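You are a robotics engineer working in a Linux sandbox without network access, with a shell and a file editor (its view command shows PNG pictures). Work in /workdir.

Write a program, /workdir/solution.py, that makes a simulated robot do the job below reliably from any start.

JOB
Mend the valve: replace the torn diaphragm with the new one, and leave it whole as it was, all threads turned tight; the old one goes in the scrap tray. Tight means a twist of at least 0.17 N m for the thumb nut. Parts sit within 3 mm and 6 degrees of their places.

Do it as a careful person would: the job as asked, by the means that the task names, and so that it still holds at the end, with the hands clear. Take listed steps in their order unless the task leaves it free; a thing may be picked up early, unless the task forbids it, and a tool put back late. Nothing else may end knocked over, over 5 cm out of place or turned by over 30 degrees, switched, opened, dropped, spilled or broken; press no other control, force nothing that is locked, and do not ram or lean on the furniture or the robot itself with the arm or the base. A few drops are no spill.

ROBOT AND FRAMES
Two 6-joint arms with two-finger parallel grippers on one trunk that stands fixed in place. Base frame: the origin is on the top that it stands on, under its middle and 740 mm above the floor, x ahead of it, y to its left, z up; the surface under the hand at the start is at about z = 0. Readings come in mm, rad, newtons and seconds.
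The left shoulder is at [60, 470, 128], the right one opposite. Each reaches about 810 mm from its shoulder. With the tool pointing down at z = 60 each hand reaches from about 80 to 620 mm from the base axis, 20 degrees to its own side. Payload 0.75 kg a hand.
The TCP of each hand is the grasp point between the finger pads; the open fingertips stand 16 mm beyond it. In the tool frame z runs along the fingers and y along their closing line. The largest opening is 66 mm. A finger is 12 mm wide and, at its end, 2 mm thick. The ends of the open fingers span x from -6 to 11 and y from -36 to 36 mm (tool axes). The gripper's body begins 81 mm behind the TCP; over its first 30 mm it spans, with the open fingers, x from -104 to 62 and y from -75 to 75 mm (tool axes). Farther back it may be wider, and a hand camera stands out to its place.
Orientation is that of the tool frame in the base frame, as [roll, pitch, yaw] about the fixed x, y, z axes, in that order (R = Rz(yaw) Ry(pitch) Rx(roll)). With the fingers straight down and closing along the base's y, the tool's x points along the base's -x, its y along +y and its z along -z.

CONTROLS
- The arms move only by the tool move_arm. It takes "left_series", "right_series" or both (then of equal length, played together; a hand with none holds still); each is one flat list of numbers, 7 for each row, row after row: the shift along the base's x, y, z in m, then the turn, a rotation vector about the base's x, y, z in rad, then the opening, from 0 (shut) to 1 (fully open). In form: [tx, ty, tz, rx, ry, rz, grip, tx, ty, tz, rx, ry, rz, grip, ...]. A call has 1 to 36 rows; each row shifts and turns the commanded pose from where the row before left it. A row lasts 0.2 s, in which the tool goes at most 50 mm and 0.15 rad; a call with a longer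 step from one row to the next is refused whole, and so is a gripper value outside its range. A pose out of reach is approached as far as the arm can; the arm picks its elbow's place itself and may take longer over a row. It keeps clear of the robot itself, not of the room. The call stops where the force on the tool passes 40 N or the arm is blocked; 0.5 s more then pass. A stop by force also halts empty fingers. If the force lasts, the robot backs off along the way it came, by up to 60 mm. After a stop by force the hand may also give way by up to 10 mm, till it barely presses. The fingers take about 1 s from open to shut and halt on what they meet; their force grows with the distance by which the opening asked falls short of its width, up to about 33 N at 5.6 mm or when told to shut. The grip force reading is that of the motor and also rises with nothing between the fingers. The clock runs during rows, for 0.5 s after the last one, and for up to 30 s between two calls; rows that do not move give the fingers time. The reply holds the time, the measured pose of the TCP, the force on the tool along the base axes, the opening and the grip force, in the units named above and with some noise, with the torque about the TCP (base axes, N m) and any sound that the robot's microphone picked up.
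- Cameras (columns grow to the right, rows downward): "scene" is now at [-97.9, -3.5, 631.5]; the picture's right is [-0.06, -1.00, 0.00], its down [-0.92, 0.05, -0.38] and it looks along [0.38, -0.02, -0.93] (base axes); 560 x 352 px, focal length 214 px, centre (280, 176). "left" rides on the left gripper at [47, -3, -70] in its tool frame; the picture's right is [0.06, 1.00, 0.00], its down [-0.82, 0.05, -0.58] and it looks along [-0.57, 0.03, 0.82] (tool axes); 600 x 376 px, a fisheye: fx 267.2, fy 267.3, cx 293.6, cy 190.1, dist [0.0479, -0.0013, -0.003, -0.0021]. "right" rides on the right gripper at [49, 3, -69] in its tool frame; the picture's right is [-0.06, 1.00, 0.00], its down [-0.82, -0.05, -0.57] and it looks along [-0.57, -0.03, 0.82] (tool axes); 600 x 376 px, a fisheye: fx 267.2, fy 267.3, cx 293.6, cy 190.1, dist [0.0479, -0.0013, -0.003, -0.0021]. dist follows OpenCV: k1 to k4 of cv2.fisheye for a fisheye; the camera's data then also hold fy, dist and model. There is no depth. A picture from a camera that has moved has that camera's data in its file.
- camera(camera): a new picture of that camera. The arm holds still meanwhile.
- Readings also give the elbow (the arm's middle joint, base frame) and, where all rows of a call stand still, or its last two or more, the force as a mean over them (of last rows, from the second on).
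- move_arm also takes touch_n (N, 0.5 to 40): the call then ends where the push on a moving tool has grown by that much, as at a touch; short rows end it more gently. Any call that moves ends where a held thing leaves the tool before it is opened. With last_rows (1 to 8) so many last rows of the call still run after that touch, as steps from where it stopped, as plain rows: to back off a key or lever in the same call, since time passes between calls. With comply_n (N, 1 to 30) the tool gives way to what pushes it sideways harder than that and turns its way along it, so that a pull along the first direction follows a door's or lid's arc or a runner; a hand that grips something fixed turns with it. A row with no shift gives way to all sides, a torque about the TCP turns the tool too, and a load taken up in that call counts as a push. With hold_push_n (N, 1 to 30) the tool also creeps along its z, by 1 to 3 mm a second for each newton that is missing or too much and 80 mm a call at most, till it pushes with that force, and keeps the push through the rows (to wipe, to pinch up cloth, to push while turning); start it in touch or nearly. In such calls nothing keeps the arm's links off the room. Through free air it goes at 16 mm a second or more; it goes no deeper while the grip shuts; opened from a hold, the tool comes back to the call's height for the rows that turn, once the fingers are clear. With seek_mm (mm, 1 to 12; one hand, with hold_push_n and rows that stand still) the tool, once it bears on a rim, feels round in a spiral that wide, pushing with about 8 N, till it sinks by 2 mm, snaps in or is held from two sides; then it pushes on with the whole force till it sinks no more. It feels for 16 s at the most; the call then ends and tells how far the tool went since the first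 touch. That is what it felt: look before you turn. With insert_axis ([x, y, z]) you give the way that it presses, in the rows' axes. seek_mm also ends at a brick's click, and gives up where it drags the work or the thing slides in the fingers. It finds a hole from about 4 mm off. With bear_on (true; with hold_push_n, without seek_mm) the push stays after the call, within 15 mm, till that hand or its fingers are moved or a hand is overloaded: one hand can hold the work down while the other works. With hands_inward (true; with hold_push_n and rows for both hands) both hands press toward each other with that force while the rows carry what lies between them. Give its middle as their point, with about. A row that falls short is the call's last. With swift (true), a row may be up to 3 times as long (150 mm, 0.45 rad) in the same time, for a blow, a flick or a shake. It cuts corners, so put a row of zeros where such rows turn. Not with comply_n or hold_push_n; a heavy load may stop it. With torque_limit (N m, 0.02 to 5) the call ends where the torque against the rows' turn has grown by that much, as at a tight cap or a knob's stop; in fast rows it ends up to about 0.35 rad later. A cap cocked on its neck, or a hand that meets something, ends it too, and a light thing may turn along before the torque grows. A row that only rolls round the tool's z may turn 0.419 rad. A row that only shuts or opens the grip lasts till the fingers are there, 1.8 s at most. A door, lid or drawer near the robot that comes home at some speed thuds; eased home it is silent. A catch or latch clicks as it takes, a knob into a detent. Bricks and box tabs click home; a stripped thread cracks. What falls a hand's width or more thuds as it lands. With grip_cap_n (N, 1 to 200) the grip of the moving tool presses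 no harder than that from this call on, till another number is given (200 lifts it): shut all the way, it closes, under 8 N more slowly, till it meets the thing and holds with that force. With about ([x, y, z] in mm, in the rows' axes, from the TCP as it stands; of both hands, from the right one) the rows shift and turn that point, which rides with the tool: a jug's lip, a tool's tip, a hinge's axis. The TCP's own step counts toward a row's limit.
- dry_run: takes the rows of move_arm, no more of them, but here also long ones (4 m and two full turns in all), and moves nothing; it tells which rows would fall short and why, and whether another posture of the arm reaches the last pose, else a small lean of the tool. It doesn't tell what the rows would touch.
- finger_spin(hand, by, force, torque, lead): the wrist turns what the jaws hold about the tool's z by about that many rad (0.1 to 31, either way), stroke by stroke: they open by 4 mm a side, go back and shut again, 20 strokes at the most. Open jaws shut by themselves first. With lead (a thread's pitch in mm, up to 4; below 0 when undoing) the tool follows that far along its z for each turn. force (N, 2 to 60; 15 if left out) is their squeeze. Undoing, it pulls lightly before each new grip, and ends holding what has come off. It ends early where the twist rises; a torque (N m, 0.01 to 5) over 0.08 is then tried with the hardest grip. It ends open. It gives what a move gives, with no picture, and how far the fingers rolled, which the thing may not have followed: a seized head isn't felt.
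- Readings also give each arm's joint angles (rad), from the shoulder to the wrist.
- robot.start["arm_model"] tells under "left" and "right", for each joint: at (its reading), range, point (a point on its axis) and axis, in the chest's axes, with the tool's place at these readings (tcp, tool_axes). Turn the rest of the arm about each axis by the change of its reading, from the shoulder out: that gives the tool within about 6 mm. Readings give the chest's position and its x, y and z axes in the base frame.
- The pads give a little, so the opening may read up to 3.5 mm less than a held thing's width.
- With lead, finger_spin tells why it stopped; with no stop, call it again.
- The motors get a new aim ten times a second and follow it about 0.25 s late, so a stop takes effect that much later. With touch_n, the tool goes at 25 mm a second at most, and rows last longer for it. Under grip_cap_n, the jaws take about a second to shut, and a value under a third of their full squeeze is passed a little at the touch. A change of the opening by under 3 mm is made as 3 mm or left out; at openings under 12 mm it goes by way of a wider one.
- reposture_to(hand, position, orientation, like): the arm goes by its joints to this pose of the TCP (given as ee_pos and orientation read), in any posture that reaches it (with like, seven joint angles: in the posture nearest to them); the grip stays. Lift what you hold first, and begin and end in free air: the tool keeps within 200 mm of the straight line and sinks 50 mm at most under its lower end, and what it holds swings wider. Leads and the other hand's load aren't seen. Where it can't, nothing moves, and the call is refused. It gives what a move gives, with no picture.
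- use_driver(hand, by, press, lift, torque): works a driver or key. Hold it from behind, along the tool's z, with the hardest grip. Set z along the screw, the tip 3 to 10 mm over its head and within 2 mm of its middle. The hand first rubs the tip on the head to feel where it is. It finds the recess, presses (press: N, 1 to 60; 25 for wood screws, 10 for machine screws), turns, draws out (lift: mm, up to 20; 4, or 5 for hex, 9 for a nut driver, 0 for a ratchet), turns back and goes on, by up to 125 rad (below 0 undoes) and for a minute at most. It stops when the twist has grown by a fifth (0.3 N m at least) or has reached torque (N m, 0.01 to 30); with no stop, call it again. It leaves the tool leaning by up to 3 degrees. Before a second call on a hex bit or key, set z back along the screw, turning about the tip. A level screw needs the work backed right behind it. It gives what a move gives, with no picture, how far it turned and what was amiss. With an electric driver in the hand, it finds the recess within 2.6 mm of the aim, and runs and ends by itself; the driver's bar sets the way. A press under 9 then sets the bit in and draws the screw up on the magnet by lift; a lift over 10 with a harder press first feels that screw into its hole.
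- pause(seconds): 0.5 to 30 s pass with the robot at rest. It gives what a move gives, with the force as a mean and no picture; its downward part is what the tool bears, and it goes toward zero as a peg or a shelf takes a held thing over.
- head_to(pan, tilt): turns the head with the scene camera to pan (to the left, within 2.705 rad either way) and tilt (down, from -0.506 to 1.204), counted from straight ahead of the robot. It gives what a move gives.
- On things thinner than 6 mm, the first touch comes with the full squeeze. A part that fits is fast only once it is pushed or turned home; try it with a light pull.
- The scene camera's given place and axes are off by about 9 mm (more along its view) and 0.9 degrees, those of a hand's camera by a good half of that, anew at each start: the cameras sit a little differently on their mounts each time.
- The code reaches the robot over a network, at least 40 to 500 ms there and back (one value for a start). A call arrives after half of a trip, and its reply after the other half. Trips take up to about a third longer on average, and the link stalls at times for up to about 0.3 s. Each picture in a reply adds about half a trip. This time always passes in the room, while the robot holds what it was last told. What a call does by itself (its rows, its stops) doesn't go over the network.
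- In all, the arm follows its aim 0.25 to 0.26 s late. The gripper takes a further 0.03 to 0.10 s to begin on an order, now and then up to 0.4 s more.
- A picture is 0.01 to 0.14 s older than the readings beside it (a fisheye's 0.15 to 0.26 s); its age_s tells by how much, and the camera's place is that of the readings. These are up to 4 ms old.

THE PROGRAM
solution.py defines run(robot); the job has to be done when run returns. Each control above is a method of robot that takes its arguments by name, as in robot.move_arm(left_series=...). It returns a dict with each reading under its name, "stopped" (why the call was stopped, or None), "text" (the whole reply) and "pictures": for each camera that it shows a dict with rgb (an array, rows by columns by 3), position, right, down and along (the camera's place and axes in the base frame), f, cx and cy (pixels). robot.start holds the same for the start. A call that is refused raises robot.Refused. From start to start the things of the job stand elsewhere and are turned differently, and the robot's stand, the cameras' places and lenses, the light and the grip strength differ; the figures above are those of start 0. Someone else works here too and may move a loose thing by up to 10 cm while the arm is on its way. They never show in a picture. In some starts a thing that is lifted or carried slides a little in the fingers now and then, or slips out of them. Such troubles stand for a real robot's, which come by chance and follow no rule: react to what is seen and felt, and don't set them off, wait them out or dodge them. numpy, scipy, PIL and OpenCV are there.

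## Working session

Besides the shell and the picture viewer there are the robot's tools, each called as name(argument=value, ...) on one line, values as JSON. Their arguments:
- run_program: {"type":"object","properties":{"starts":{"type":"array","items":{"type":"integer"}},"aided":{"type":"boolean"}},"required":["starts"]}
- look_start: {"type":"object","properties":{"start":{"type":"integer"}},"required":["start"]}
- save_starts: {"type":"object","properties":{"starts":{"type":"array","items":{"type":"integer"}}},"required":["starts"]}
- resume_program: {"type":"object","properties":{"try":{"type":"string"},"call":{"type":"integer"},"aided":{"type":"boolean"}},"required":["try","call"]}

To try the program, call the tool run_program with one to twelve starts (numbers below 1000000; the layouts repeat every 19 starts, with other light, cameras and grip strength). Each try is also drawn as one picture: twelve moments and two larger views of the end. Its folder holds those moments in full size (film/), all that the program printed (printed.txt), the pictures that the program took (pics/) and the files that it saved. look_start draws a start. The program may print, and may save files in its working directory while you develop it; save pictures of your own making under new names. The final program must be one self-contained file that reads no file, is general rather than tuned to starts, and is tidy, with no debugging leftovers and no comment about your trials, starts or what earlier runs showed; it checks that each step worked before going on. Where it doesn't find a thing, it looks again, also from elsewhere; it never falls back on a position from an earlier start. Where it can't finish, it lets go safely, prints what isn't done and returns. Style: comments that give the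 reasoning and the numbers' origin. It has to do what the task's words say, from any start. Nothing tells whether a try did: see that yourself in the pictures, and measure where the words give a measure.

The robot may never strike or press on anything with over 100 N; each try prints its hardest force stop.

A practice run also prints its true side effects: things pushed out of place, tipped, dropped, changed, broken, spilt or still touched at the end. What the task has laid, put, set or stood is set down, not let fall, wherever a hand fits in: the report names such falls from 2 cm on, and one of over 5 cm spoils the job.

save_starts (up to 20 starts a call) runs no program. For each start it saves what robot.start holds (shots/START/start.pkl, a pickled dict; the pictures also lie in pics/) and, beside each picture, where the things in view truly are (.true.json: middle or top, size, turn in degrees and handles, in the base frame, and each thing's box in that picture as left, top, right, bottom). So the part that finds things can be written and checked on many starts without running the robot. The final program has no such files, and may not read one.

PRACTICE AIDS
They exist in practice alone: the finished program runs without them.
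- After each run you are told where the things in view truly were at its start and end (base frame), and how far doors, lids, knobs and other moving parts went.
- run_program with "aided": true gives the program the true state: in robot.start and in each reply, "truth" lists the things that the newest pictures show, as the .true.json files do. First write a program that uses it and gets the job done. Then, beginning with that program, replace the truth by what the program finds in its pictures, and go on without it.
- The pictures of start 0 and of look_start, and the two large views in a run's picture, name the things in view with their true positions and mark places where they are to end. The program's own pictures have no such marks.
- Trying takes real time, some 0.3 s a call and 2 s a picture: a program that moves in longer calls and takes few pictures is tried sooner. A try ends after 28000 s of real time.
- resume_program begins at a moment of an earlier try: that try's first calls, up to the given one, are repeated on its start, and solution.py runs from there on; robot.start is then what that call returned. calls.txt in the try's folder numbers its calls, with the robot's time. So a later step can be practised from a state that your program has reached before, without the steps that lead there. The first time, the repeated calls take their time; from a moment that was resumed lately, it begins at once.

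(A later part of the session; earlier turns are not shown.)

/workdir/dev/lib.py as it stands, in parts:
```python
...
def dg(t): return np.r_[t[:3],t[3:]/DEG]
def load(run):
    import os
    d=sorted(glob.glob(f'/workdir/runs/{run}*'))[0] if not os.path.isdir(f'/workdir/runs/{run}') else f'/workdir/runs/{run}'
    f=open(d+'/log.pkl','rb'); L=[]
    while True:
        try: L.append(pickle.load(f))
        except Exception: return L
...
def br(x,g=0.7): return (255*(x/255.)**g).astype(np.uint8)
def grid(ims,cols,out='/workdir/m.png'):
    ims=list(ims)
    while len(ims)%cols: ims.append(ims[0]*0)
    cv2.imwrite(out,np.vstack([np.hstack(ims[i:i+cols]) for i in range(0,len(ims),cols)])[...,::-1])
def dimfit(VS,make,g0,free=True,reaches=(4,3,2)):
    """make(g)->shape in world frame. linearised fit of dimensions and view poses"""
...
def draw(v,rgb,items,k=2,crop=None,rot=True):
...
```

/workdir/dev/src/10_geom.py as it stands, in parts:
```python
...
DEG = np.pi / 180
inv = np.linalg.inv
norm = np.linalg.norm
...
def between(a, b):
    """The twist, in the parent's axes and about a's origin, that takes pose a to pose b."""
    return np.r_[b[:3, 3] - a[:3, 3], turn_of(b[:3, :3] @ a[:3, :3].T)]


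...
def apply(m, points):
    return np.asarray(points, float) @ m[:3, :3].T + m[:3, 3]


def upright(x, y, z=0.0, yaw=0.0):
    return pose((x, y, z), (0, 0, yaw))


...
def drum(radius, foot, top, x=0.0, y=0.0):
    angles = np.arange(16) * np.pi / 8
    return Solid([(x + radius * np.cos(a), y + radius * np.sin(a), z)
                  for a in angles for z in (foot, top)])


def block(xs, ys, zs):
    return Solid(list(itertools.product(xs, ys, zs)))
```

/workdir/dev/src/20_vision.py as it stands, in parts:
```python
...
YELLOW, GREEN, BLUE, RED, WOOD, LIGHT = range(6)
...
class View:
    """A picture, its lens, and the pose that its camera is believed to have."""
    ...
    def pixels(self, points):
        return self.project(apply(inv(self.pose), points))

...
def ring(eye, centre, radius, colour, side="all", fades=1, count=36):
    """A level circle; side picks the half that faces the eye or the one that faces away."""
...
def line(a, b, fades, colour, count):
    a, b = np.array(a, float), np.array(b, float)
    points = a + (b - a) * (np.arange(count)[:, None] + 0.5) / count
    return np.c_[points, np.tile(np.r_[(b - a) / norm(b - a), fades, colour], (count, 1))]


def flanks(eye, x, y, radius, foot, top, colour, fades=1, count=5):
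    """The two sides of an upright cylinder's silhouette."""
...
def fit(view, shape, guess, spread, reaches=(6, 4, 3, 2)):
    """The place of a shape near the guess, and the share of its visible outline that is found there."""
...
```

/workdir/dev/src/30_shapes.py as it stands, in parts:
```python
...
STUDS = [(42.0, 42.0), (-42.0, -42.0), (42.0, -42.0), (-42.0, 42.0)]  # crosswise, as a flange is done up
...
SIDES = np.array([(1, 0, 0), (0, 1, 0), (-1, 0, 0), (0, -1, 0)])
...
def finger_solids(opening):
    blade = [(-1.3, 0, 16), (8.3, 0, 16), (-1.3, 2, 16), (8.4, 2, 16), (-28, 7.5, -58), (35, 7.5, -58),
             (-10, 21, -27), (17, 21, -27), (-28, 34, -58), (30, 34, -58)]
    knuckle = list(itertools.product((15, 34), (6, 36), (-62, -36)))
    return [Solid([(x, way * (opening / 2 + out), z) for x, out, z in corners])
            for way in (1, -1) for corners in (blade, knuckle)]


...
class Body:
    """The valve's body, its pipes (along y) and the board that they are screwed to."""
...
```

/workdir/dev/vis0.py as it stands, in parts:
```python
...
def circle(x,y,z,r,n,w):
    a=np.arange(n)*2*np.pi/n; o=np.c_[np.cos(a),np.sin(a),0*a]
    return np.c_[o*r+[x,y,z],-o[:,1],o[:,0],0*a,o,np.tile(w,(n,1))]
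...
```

```bash
cd /workdir; cut -c1-150 runs/011*/trace.txt | grep STROKE | awk 'NR%5==0'; grep -c settle runs/011*/trace.txt; grep -E "pull|HELD|PUT" runs/011*/trace.txt | cut -c1-150; tail -14 runs/011*/trace.txt | cut -c1-1200; ls runs/011*/pics | tail -12
```

```text
[21 33s] STROKE 0 4 79.083 [ 0.46  0.52 -1.69] [-0.65 -1.67 -1.69] 22.3 [-4.4  5.5  8.7] -0.02
[34 56s] STROKE 0 9 80.167 [-0.34  0.31 -1.  ] [-0.74 -4.45 -0.99] 22.2 [-7.5 10.2  9.6] -0.06
[48 77s] STROKE 0 14 81.25 [ 0.61 -0.99 -0.61] [-0.29 -0.4  -1.3 ] 23.6 [ 3.2 -4.6  0.3] -0.02
[61 99s] STROKE 0 19 82.333 [-1.   -1.59 -0.83] [-0.6  -2.38 -1.04] 22.3 [-2.8  2.6  4.2] -0.02
[77 121s] STROKE 0 24 83.417 [-0.89 -0.81 -0.24] [-0.79 -4.97 -0.14] 22.2 [-7.2 11.4  8.7] -0.06
[92 144s] STROKE 0 29 84 [-0.98 -0.11 -1.36] [-0.66 -1.6  -1.54] 23.8 [-3.6  6.5  0.9] 0.0
[133 201s] STROKE 1 3 78.867 [ 1.42  1.19 -1.8 ] [ 1.11  3.66 -1.9 ] 22.3 [ 1.  -5.2 -0.4] -0.04
[144 220s] STROKE 1 8 79.95 [-1.29 -0.9  -0.  ] [ 0.41  0.   -0.03] 23.6 [-1.3  0.2  6.1] -0.04
[156 239s] STROKE 1 13 81.033 [-0.5  -0.98  1.69] [0.68 1.42 1.36] 22.2 [ 0.2 -3.6  4. ] -0.01
[166 258s] STROKE 1 18 82.117 [-0.81 -0.18  2.36] [0.3  0.02 2.36] 23.8 [ 0.  -2.2  1.4] -0.04
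[186 284s] STROKE 1 23 83.2 [ 0.68 -0.03 -0.96] [ 0.77  0.86 -1.46] 23.4 [ 0.3 -2.4 -5.4] -0.01
[200 306s] STROKE 1 28 84 [-0.33 -0.32 -1.46] [ 0.76  1.87 -1.06] 22.3 [ 2.8 -9.5  0.6] -0.01
[238 361s] STROKE 2 2 78.355 [-0.87 -1.   -0.41] [-0.47 -0.2  -0.41] 23.8 [ 0.3 -2.1  2.5] -0.03
[248 374s] STROKE 2 7 78.946 [-0.58 -0.79  2.08] [-0.28 -0.29  1.97] 22.2 [ 0.7 -3.2  0.3] -0.05
[263 392s] STROKE 2 12 79.537 [-0.83 -0.78  0.67] [-0.32 -0.48  0.57] 22.9 [-0.2 -0.5 -0.4] -0.03
[273 406s] STROKE 2 17 80.129 [-0.63 -0.78  1.56] [-0.63 -0.48  1.36] 23.8 [ 1.1 -3.3 -0.4] -0.01
[286 421s] STROKE 2 22 80.72 [-0.24  0.36 -0.72] [-1.44 -0.13 -2.54] 22.3 [-0.8  2.6  2.4] -0.04
[301 440s] STROKE 2 27 81.311 [0.87 0.08 0.34] [ 0.36 -0.22  0.25] 22.2 [ 1.2 -0.1  1.1] -0.03
[313 455s] STROKE 2 32 81.902 [1.33 0.69 0.18] [-0.59 -0.2   0.79] 22.2 [ 2.8 -3.1  0.2] -0.06
[323 470s] STROKE 2 37 82.494 [0.92 0.1  1.08] [-0.48 -0.2   0.78] 22.2 [ 1.4 -3.6  0. ] -0.05
[335 484s] STROKE 2 42 83.085 [0.36 0.29 1.94] [-0.44 -0.1   2.25] 22.1 [ 1.1 -1.2 -0.1] -0.06
[345 498s] STROKE 2 47 83.676 [0.67 0.39 2.14] [-0.34 -0.01  2.24] 22.1 [ 2.4 -2.1 -0.5] -0.02
[357 514s] STROKE 2 52 84 [0.66 0.38 2.17] [0.16 0.28 2.17] 22.2 [ 0.3 -1.5  2.6] -0.04
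[370 531s] STROKE 2 57 84 [ 0.57 -0.13 -0.22] [ 0.04 -0.22  0.66] 22.2 [ 1.2 -3.4  0.3] 0.0
[406 582s] STROKE 3 4 79.083 [-0.09  0.55 -1.49] [-0.59 -0.16 -1.48] 23.2 [-0.3  3.3  4.8] -0.02
[416 601s] STROKE 3 9 80.167 [-0.1   0.55 -0.31] [ 0.21 -0.34 -0.41] 23.1 [-2.1  6.4  6.6] -0.01
[428 622s] STROKE 3 14 81.25 [-0.25  0.22  0.74] [ 0.05 -0.57  0.85] 23.8 [-1.7  5.7  8.3] -0.01
[438 644s] STROKE 3 19 82.333 [0.15 0.82 1.92] [-1.56 -0.19  1.84] 22.3 [-0.3  3.8  8.1] -0.02
[452 666s] STROKE 3 24 83.417 [-0.48 -0.8  -1.79] [ 0.73 -0.8  -1.89] 22.3 [-1.7  1.3  1. ] -0.02
[462 685s] STROKE 3 29 84 [-0.47 -0.7  -2.5 ] [ 0.34 -0.32 -2.49] 23.1 [-1.2  1.4  0.4] -0.02
42
[107 162s] pull pos [299.19 139.4  111.69] yaw -2.351 F [-0.9  0.5 -1.9] T [-0.14 -0.03  0.  ] w 22.2 33.3
[108 164s] pull pos [300.47 138.12 116.  ] yaw -2.349 F [-0.3 -1.1 -2.6] T [-0.1  -0.04 -0.01] w 22.2 33.5
[109 166s] pull pos [300.35 138.22 119.01] yaw -2.35 F [-0.1  0.  -2.5] T [-0.1  -0.04  0.01] w 22.2 32.9
[110 167s] pull pos [300.79 138.34 130.24] yaw -2.35 F [-1.1 -0.6 -2.4] T [-0.07 -0.03 -0.06] w 22.2 33.3
[111 167s] HELD [ 4.11  0.95 23.3 ] [ 0.01 -0.01 -1.  ] 0.727 [303.8  140.93 107.56] [([218.0, 142.0, 86.0], -90.0, 0), ([304.0, 141.0, 115.0], 68.0, 
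[119 178s] PUT [ 40.14 299.45  -0.19] [ 0.01 -0.    1.  ] 0.962 [([218.0, 142.0, 86.0], -90.0, 0), ([39.0, 300.0, 8.0], 112.0, 0), ([218.0, 58.0, 85.0
[214 324s] pull pos [220.14  60.42 111.42] yaw 0.791 F [-0.5  1.2 -1.8] T [-0.1  -0.03 -0.01] w 23.7 33.1
[215 326s] pull pos [220.32  60.43 113.61] yaw 0.79 F [-0.3  1.9 -1.6] T [-0.09 -0.03 -0.03] w 23.7 32.9
[216 328s] pull pos [220.31  60.13 116.22] yaw 0.79 F [-1.   1.1 -1.8] T [-0.06 -0.09 -0.02] w 23.7 32.9
[217 329s] pull pos [220.06  60.36 123.03] yaw 0.79 F [ 0.3 -0.1 -1.7] T [-0.07 -0.02  0.03] w 23.7 32.9
[218 329s] HELD [ 3.12  0.77 24.82] [ 0.01  0.02 -1.  ] 0.851 [217.66  58.9   98.61] [([218.0, 142.0, 86.0], -90.0, 0), ([39.0, 300.0, 8.0], 112.0, 0)
[226 342s] PUT [ 40.56 229.87  -0.19] [0.01 0.   1.  ] 1.0 [([218.0, 142.0, 86.0], -90.0, 0), ([39.0, 300.0, 8.0], 112.0, 0), ([39.0, 230.0, 8.0], -52
[378 540s] pull pos [299.54  60.28 110.03] yaw 2.673 F [ 3.  -2.7 -3.3] T [-0.12 -0.07 -0.03] w 23.8 33.5
[379 542s] pull pos [299.42  60.19 112.83] yaw 2.673 F [ 2.3 -2.2 -3.3] T [-0.1  -0.08 -0.05] w 23.8 32.9
[380 544s] pull pos [298.19  59.71 116.83] yaw 2.67 F [-0.4 -0.8 -2.5] T [-0.08 -0.04  0.02] w 23.8 33.2
[381 545s] pull pos [298.14  59.84 127.35] yaw 2.669 F [ 1.  -1.2 -2.1] T [-0.1  -0.03  0.02] w 23.8 33.1
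[382 545s] HELD [ 2.9   0.55 25.22] [-0.    0.04 -1.  ] 0.898 [300.11  58.32 102.61] [([218.0, 142.0, 85.0], -90.0, 0), ([39.0, 300.0, 8.0], 112.0, 0)
[390 557s] PUT [112.31 289.37   0.21] [ 0.01 -0.01  1.  ] 0.962 [([218.0, 142.0, 85.0], -90.0, 0), ([39.0, 300.0, 8.0], 112.0, 0), ([39.0, 230.0, 8.0]
[475 700s] pull pos [218.95 140.34 113.53] yaw -0.79 F [ 0.2 -1.3 -2.1] T [-0.09 -0.01  0.02] w 23.8 33.2
[476 702s] pull pos [219.12 140.35 117.94] yaw -0.79 F [-0.1 -1.  -3.4] T [-0.09  0.02  0.01] w 23.8 32.9
[477 703s] pull pos [219.3  140.55 121.75] yaw -0.79 F [-0.5 -0.4 -1.4] T [-0.08 -0.02  0.02] w 23.8 33.0
[478 705s] pull pos [220.04 139.78 131.97] yaw -0.791 F [ 0.  -0.4 -0.9] T [-0.04 -0.03  0.04] w 23.8 33.1
[479 705s] HELD [ 3.04  0.92 23.83] [ 0.02  0.   -1.  ] 0.66 [218.72 142.58 108.32] [([219.0, 143.0, 116.0], -179.0, 0), ([39.0, 300.0, 8.0], 112.0, 0
[487 716s] PUT [ 31.49 159.44   0.41] [ 0.   -0.01  1.  ] 0.962 [([31.0, 159.0, 8.0], 137.0, 0), ([39.0, 300.0, 8.0], 112.0, 0), ([39.0, 230.0, 8.0], 
[490 720s] [([260.0, 100.0, 106.0], -90.0, 0)]
[491 721s] settle 1 [-0.2   0.12 -2.32  0.1  -0.23  0.25]
[496 726s] settle 4 [-0.16 -0.46  0.06 -0.27  0.01  0.16]
[497 728s] shut pos [258.95  96.96 133.84] yaw -1.577 F [-0.8  0.5  0.2] T [0.03 0.03 0.01] w 29.2 33.3
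[499 730s]  pos [259.07  97.3  147.35] yaw -1.565 F [ 0.4 -1.1 -3.9] T [-0.1  -0.03  0.01] w 29.2 32.7
[500 730s] [([260.0, 100.0, 120.0], -89.0, 1)]
[501 732s]  pos [261.07  95.8  173.49] yaw -1.569 F [-0.6  0.3 -3.4] T [-0.1  -0.06  0.  ] w 29.2 33.0
[502 732s] [([262.0, 99.0, 146.0], -90.0, 0)]
[503 734s]  pos [261.01  96.29 193.71] yaw -1.577 F [-0.2  0.4 -3.8] T [-0.07 -0.04 -0.02] w 29.2 33.4
[504 734s] [([262.0, 99.0, 166.0], -90.0, 0)]
[511 742s] settle 4 [-0.07  0.11  0.63 -0.18  0.09 -0.22]
[512 744s] down pos [116.1  112.92  66.36] yaw -1.569 F [-0.5 -0.5 -0.7] T [0.08 0.02 0.01] w 29.2 32.6
[515 747s] [([117.0, 114.0, 36.0], -90.0, 0)]
[528 762s] [{'name': 'valve spring', 'centre': [260.0, 100.0, 83.0], 'size': [22.0, 22.0, 26.0], 'yaw': -90.0, 'tilt': 0, 'foot_top_z': [70.0, 96.0]}, {'name': 'torn diaphragm', 'centre': [260.0, 100.0, 76.0], 'size': [58.0, 58.0, 24.0], 'yaw': -90.0, 'tilt': 0, 'foot_top_z': [64.0, 88.0]}]
573_left.json
573_left.png
575_left.json
575_left.png
577_left.json
577_left.png
579_left.json
579_left.png
581_left.json
581_left.png
582_scene.json
582_scene.png
```

```bash
cd /workdir/dev; cat > t6.py <<'EOF'
from lib import *
L=load('011'); P=[(e[0],list(e[3]['pictures'].values())[0]['rgb']) for e in L if e[1]=='camera']
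print([p[0] for p in P])
grid([br(p[1])[::-1,::-1] for p in P[-10:-1]],3)
EOF
python3 t6.py
```

```text
[2, 5, 37, 64, 95, 111, 119, 123, 149, 176, 207, 218, 226, 230, 258, 280, 308, 330, 352, 382, 390, 394, 419, 441, 465, 479, 487, 490, 498, 500, 502, 504, 515, 518, 520, 522, 524, 526, 528, 529]
```

View /workdir/m.png

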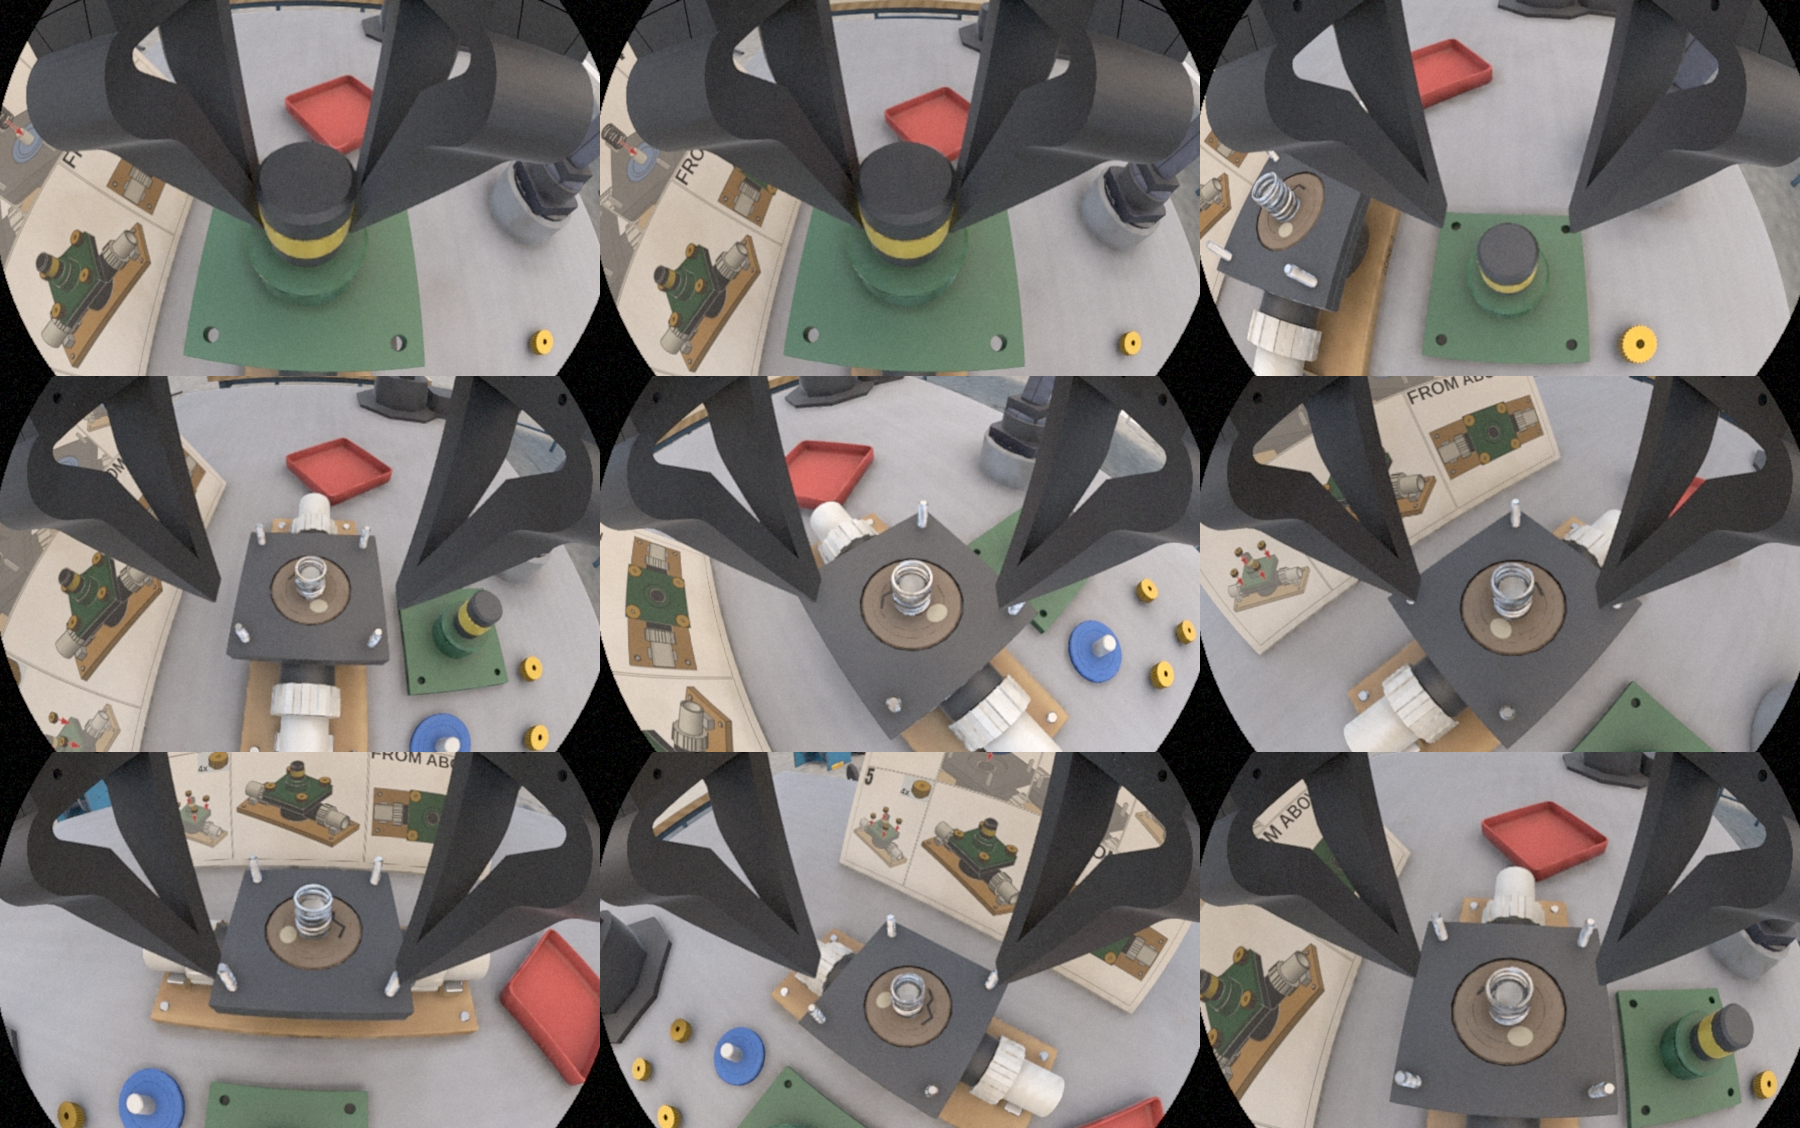

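```bash
cd /workdir/dev; cat > t6.py <<'EOF'
from lib import *
L=load('011'); P=[list(e[3]['pictures'].values())[0]['rgb'][::-1,::-1] for e in L if e[1]=='camera'][-10:-1]
def z(i,x,y,r): return cv2.resize(br(P[i])[y-r:y+r,x-r:x+r],(400,400),interpolation=cv2.INTER_CUBIC)
grid([z(8,310,255,66),z(6,313,175,60),z(2,85,200,50),z(2,100,275,25),z(8,208,327,25),z(6,255,118,25),z(4,495,275,40),z(7,138,303,40)],4)
EOF
python3 t6.py
```

```text
(no output)
```

View /workdir/m.png

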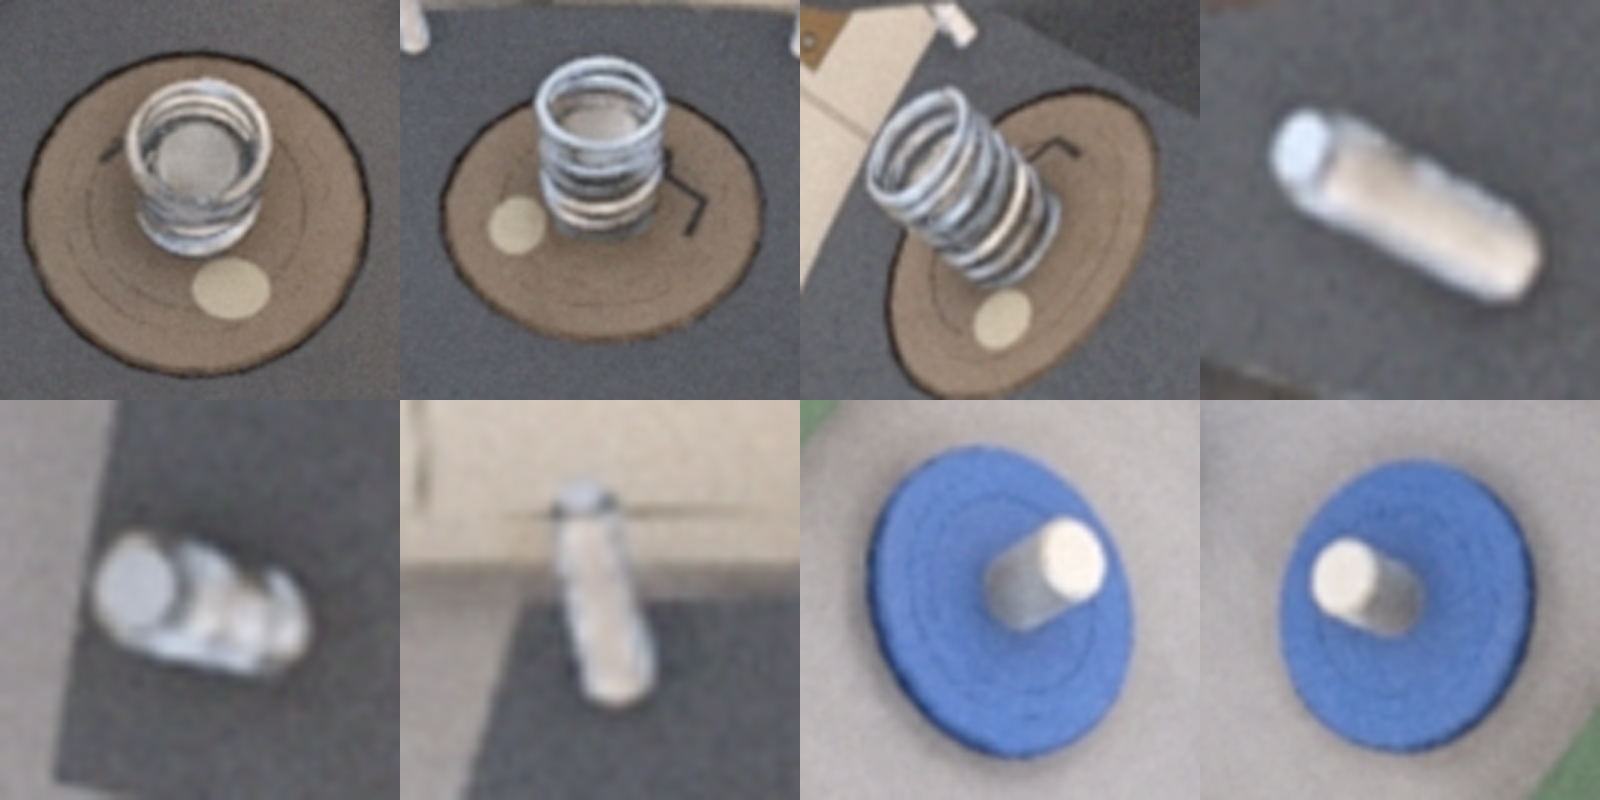

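```bash
cd /workdir/dev; cat > t7.py <<'EOF'
from lib import *
L=load('011'); VS=[];RG=[]
for i,e in enumerate(L):
    if e[1]=='pose':
        d=L[i-1][3]['pictures']['left']; v=View(d); v.pose=e[2]; v.hiding=[(inv(e[3]),s) for s in finger_solids(66)]; VS.append(v); RG.append(d['rgb'])
def make(g):
    class S:
        solids=[block((-54,54),(-54,54),(g['zb'],70)),drum(11,70,96),drum(7,6,24,g['dx'],g['dy'])]
        @staticmethod
        def outline(eye):
            rows=[ring(eye,(0,0,g['zd']),g['rd'],WOOD,count=60)]
            for x,y in STUDS: rows+=[flanks(eye,x,y,g['rs'],72,85,LIGHT,count=8),ring(eye,(x,y,g['zt']),g['rt'],LIGHT,'far',count=16),ring(eye,(x,y,70),g['rs'],LIGHT,'near',count=16)]
            for out in SIDES:
                near=eye@out>54; m=g['h']*out+(0,0,g['zb'] if near else g['zp']); a=48*np.cross(out,(0,0,1)); rows.append(line(m-a,m+a,-out,LIGHT,20))
            rows.append(Body.outline(eye)); c=np.array([g['dx'],g['dy'],0])
            rows+=[ring(eye,c+(0,0,g['t']),g['rn'],BLUE,'far'),ring(eye,c,g['rn'],BLUE,'near'),ring(eye,c+(0,0,g['t']),g['r1'],BLUE,'near',-1),ring(eye,c+(0,0,g['z2']),g['r2'],LIGHT,'all')]
            return np.vstack(rows)
    return S
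for v in VS: v.pose=inv(upright(260,100))@v.pose
g=dict(zb=58,zd=70,rd=29,rs=3,zt=90,rt=2.4,h=54,zp=70,dx=-117,dy=116,t=6,rn=29,r1=7,r2=7,z2=24)
for v in VS: p,sh=fit(v,make(g),np.eye(4),[4,4,4,.02,.02,.02]); print(dg(between(np.eye(4),p)),sh); v.pose=inv(p)@v.pose
g=dimfit(VS,make,g,reaches=(3,2,2))
grid([draw(v,r,[(make(g),np.eye(4))],k=1.5,crop=(100,60,600,376)) for v,r in zip(VS,RG)][:4],2)
for s in range(19):
    T=json.load(open(glob.glob(f'/workdir/shots/{s}/pics/*scene.true.json')[0])); T=T if isinstance(T,list) else T.get('things',T)
    def f(n): return [t for t in T if n in t['name']]
    o={n:np.array((f(n)[0].get('centre') or f(n)[0].get('middle') or f(n)[0].get('top'))[:2]) if f(n) else np.zeros(2)*np.nan for n in('bonnet','new d','tray','leaflet')}
    print(s,*[f"{n[:4]} {p.astype(int) if p[0]==p[0] else p} L{norm(p-(60,470)):.0f} R{norm(p-(60,-470)):.0f} |" for n,p in list(o.items())[:3]],o['leaflet'],[t.get('yaw') for t in f('leaflet')],f('bonnet')[0].get('yaw'))
EOF
python3 t7.py
```

```text
[ 0.21  0.28  0.32 -0.05 -0.33 -0.18] 0.7761194029850746
[ 0.18 -1.38  0.35 -0.29 -0.19 -0.3 ] 0.6176470588235294
[ 0.1   1.61 -0.1   0.16 -0.53  0.08] 0.6820276497695853
[-1.3   2.39  0.65  0.48 -0.03 -0.01] 0.7419354838709677
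[-2.02  2.94  0.58  0.62  0.04 -0.04] 0.804945054945055
[-0.21  0.45  0.37  0.06 -0.13  0.09] 0.7276119402985075
{'zb': 57.68, 'zd': 68.87, 'rd': 29.17, 'rs': 2.89, 'zt': 90.75, 'rt': 2.16, 'h': 53.92, 'zp': 69.57, 'dx': -116.97, 'dy': 116.71, 't': 5.35, 'rn': 27.86, 'r1': 7.1, 'r2': 6.96, 'z2': 22.66} 0.1788174684358349
0 bonn [260 100] L421 R604 | new  [143 216] L267 R691 | tray [ 227 -143] L635 R367 | [495.  97.] [-92.0] -90.0
1 bonn [210  50] L446 R541 | new  [101 -89] L561 R383 | tray [ 151 -244] L720 R244 | [458. 190.] [-77.0] -90.0
2 bonn [210 150] L353 R638 | new  [ 33 138] L333 R609 | tray [ 180 -180] L661 R314 | [452. 220.] [-87.0] -90.0
3 bonn [  90 -150] L621 R321 | new  [313 -44] L573 R495 | tray [120 180] L296 R653 | [nan nan] [] 90.0
4 bonn [210 150] L353 R638 | new  [257 -30] L537 R482 | tray [ 180 -180] L661 R314 | [408. 258.] [-96.0] -90.0
5 bonn [160 100] L383 R579 | new  [262  -8] L519 R504 | tray [ 130 -230] L703 R250 | [448. 100.] [-88.0] -90.0
6 bonn [310 150] L406 R669 | new  [114 117] L357 R589 | tray [324 -69] L600 R480 | [547. 110.] [-92.0] -90.0
7 bonn [160 100] L383 R579 | new  [246  37] L471 R540 | tray [ 130 -230] L703 R250 | [409. 218.] [-88.0] -90.0
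8 bonn [210 150] L353 R638 | new  [147 -33] L510 R446 | tray [ 180 -180] L661 R314 | [478. 152.] [-96.0] -90.0
9 bonn [160 100] L383 R579 | new  [ 107 -112] L584 R361 | tray [ 130 -230] L703 R250 | [384. 229.] [-81.0] -90.0
10 bonn [210 150] L353 R638 | new  [119 -46] L519 R428 | tray [ 180 -180] L661 R314 | [430.  74.] [-100.0] -90.0
11 bonn [260 100] L421 R604 | new  [384  24] L551 R591 | tray [ 197 -118] L604 R378 | [556. 108.] [-90.0] -90.0
12 bonn [210 150] L353 R638 | new  [169 -35] L517 R448 | tray [ 180 -180] L661 R314 | [465. 149.] [-89.0] -90.0
13 bonn [160 100] L383 R579 | new  [ 271 -164] L668 R372 | tray [ 108 -133] L605 R340 | [383. 248.] [-96.0] -90.0
14 bonn [160 150] L335 R628 | new  [243 -24] L527 R482 | tray [ 130 -180] L654 R298 | [363. 319.] [-100.0] -90.0
15 bonn [260 100] L421 R604 | new  [366 129] L458 R673 | tray [ 220 -136] L627 R370 | [540. 164.] [-86.0] -90.0
16 bonn [210 150] L353 R638 | new  [325 127] L433 R653 | tray [ 180 -180] L661 R314 | [490. 182.] [-89.0] -90.0
17 bonn [210 150] L353 R638 | new  [266 -46] L556 R471 | tray [ 180 -180] L661 R314 | [474. 274.] [-93.0] -90.0
18 bonn [210 150] L353 R638 | new  [154 -58] L536 R423 | tray [ 180 -180] L661 R314 | [466.  85.] [-82.0] -90.0
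```

View /workdir/m.png

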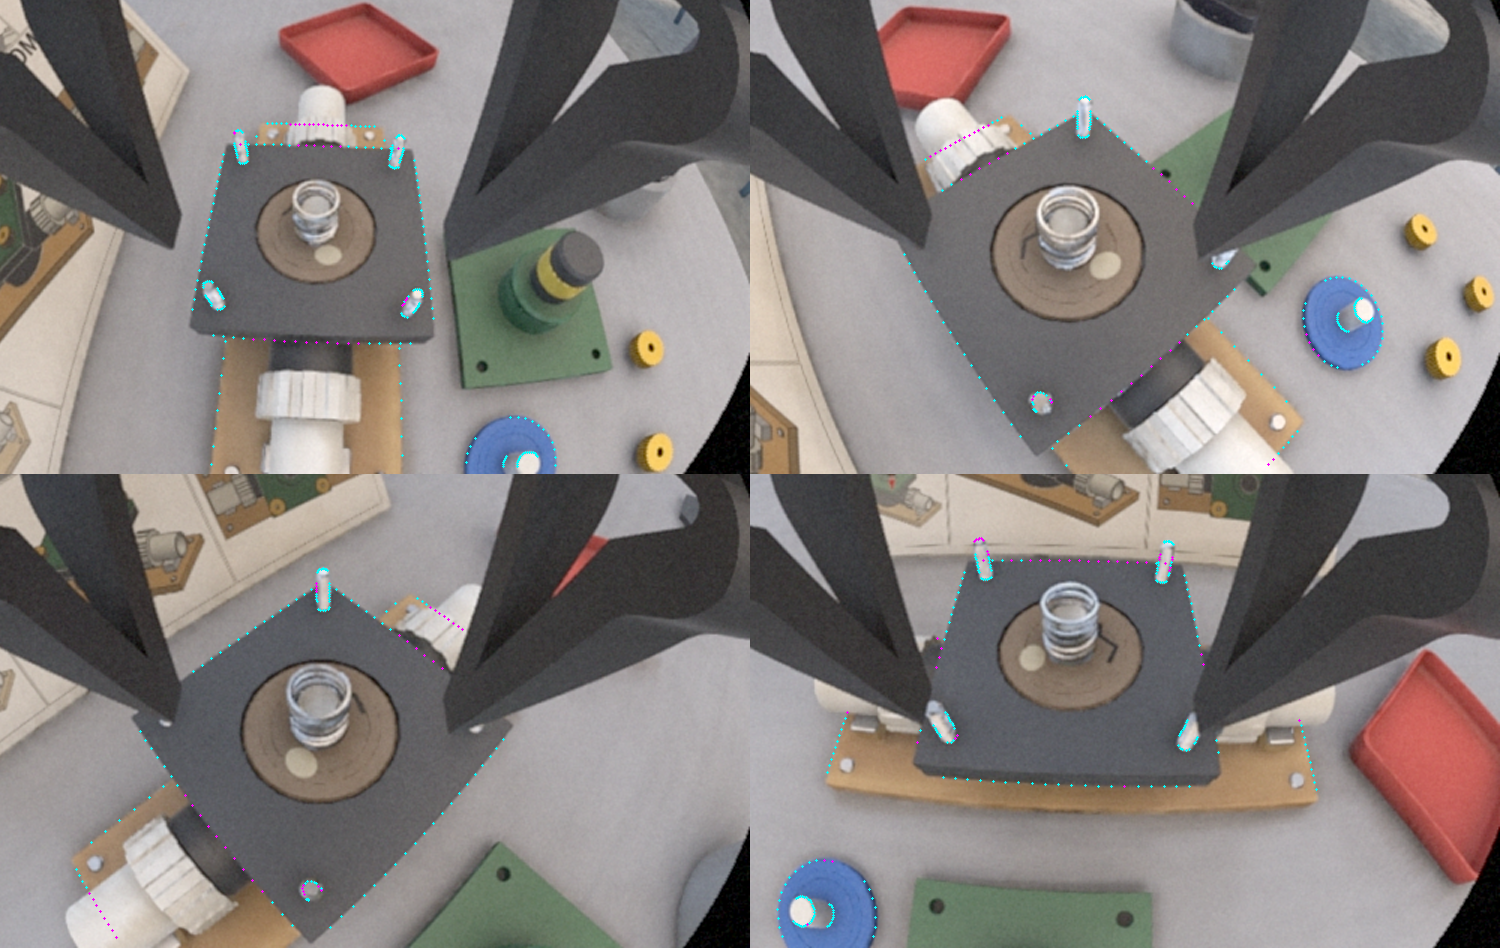

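```bash
cd /workdir/dev
cat > t6.py <<'EOF'
from lib import *
ims=[]
for s in (1,3,4,7,11,13,14,15,16):
    st=pickle.load(open(f'/workdir/shots/{s}/start.pkl','rb')); d=st['pictures']['scene']; ims.append(d['rgb']); print(s,st['head pan, tilt'],d['position'],d['f'])
grid(ims,3)
T=json.load(open(glob.glob(f'/workdir/shots/4/pics/*scene.true.json')[0])); print([t for t in (T if isinstance(T,list) else T['things']) if 'leaf' in t['name']])
EOF
python3 t6.py
```

```text
1 [-0.532, 0.983] [-92.9 -39.6 645.4] 240.0
3 [0.183, 1.049] [-88.4  13.3 640.3] 248.4
4 [0.157, 1.201] [-100.2    9.4  630.3] 286.0
7 [-0.143, 1.201] [-100.    -8.6  630.3] 253.9
11 [-0.162, 0.925] [-79.2 -13.1 650. ] 280.7
13 [0.082, 1.131] [-93.8   5.5 634.6] 256.8
14 [-0.157, 1.1] [-91.9 -10.8 636.8] 215.1
15 [-0.237, 1.052] [-89.4 -17.2 640.1] 258.9
16 [0.017, 1.035] [-86.    1.3 641.4] 225.4
[{'name': 'leaflet', 'centre': [408.0, 258.0, 133.0], 'size': [420.0, 193.0, 265.0], 'yaw': -96.0, 'tilt': 0, 'foot_top_z': [0.0, 265.0], 'box': [115, 0, 307, 123]}]
```

View /workdir/m.png

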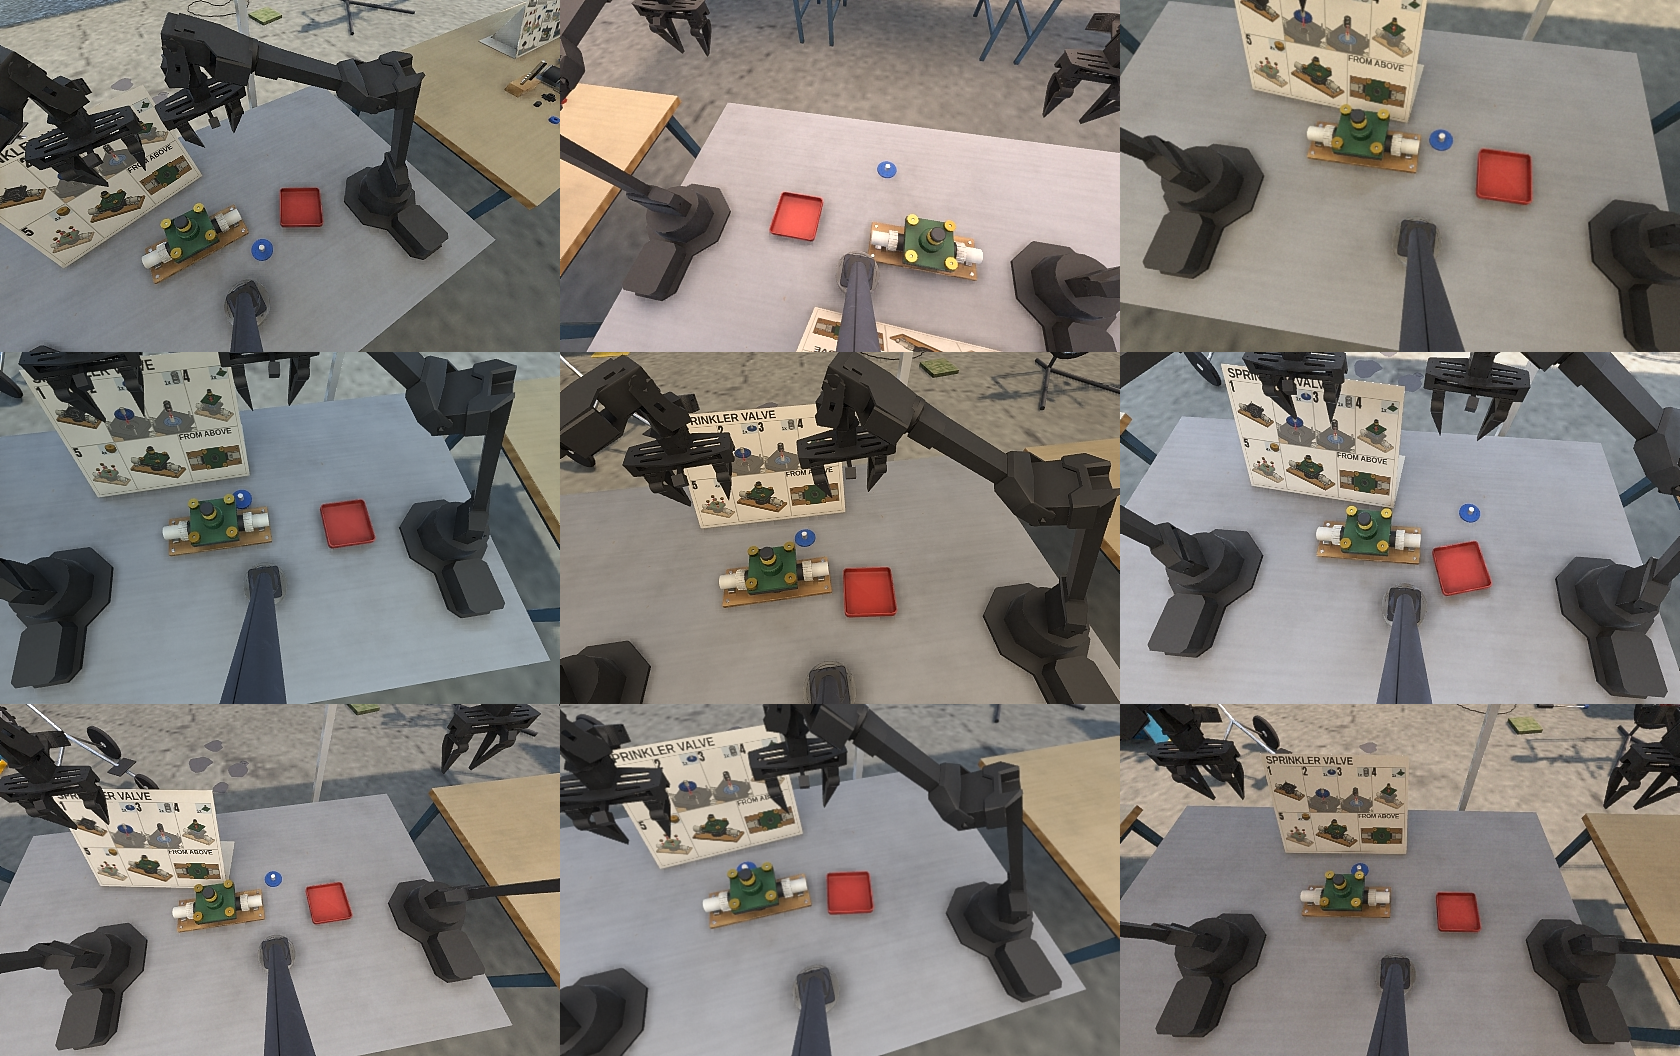

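```bash
cd /workdir/dev; cat > t7.py <<'EOF'
from lib import *
L=load('011'); VS=[];RG=[]
for i,e in enumerate(L):
    if e[1]=='pose':
        d=L[i-1][3]['pictures']['left']; v=View(d); v.pose=e[2]; v.hiding=[(inv(e[3]),s) for s in finger_solids(66)]; VS.append(v); RG.append(d['rgb'])
d=L[-1][3]['pictures']['scene']; VS.append(View(d)); RG.append(d['rgb'])
def wire(v,rgb,segs,rot=True):
    im=cv2.resize(br(rgb),(900,564),interpolation=cv2.INTER_CUBIC); k=900/rgb.shape[1]
    for a,b in segs:
        P=np.linspace(a,b,20); P=P[apply(inv(v.pose),P)[:,2]>0]
        for p in v.pixels(P): cv2.circle(im,tuple(int(x) for x in p*k),1,(0,255,255),-1)
    return im[::-1,::-1] if rot else im
segs=[]
lf=upright(495,97,0,-2*DEG); c=[apply(lf,p) for p in[(-96.5,-210,0),(-96.5,210,0),(40,210,265),(40,-210,265),(96.5,-210,0)]]
segs+=[(c[0],c[1]),(c[1],c[2]),(c[2],c[3]),(c[3],c[0]),(c[3],c[4])]
for z in (0,50,100):
    r=45; segs+=[((r*np.cos(a),r*np.sin(a),z),(r*np.cos(a+.1),r*np.sin(a+.1),z)) for a in np.arange(0,6.28,.4)]
segs+=[((0,0,0),(0,0,128)),((0,0,128),(-120,0,631))]
grid([wire(VS[i],RG[i],segs,i<6) for i in (0,1,4,6)],2)
EOF
python3 t7.py; ls ../runs/011*/film | head -20
```

```text
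00_0s.png
01_36s.png
02_74s.png
03_97s.png
04_137s.png
05_194s.png
06_268s.png
07_372s.png
08_509s.png
09_595s.png
10_697s.png
11_763s.png
```

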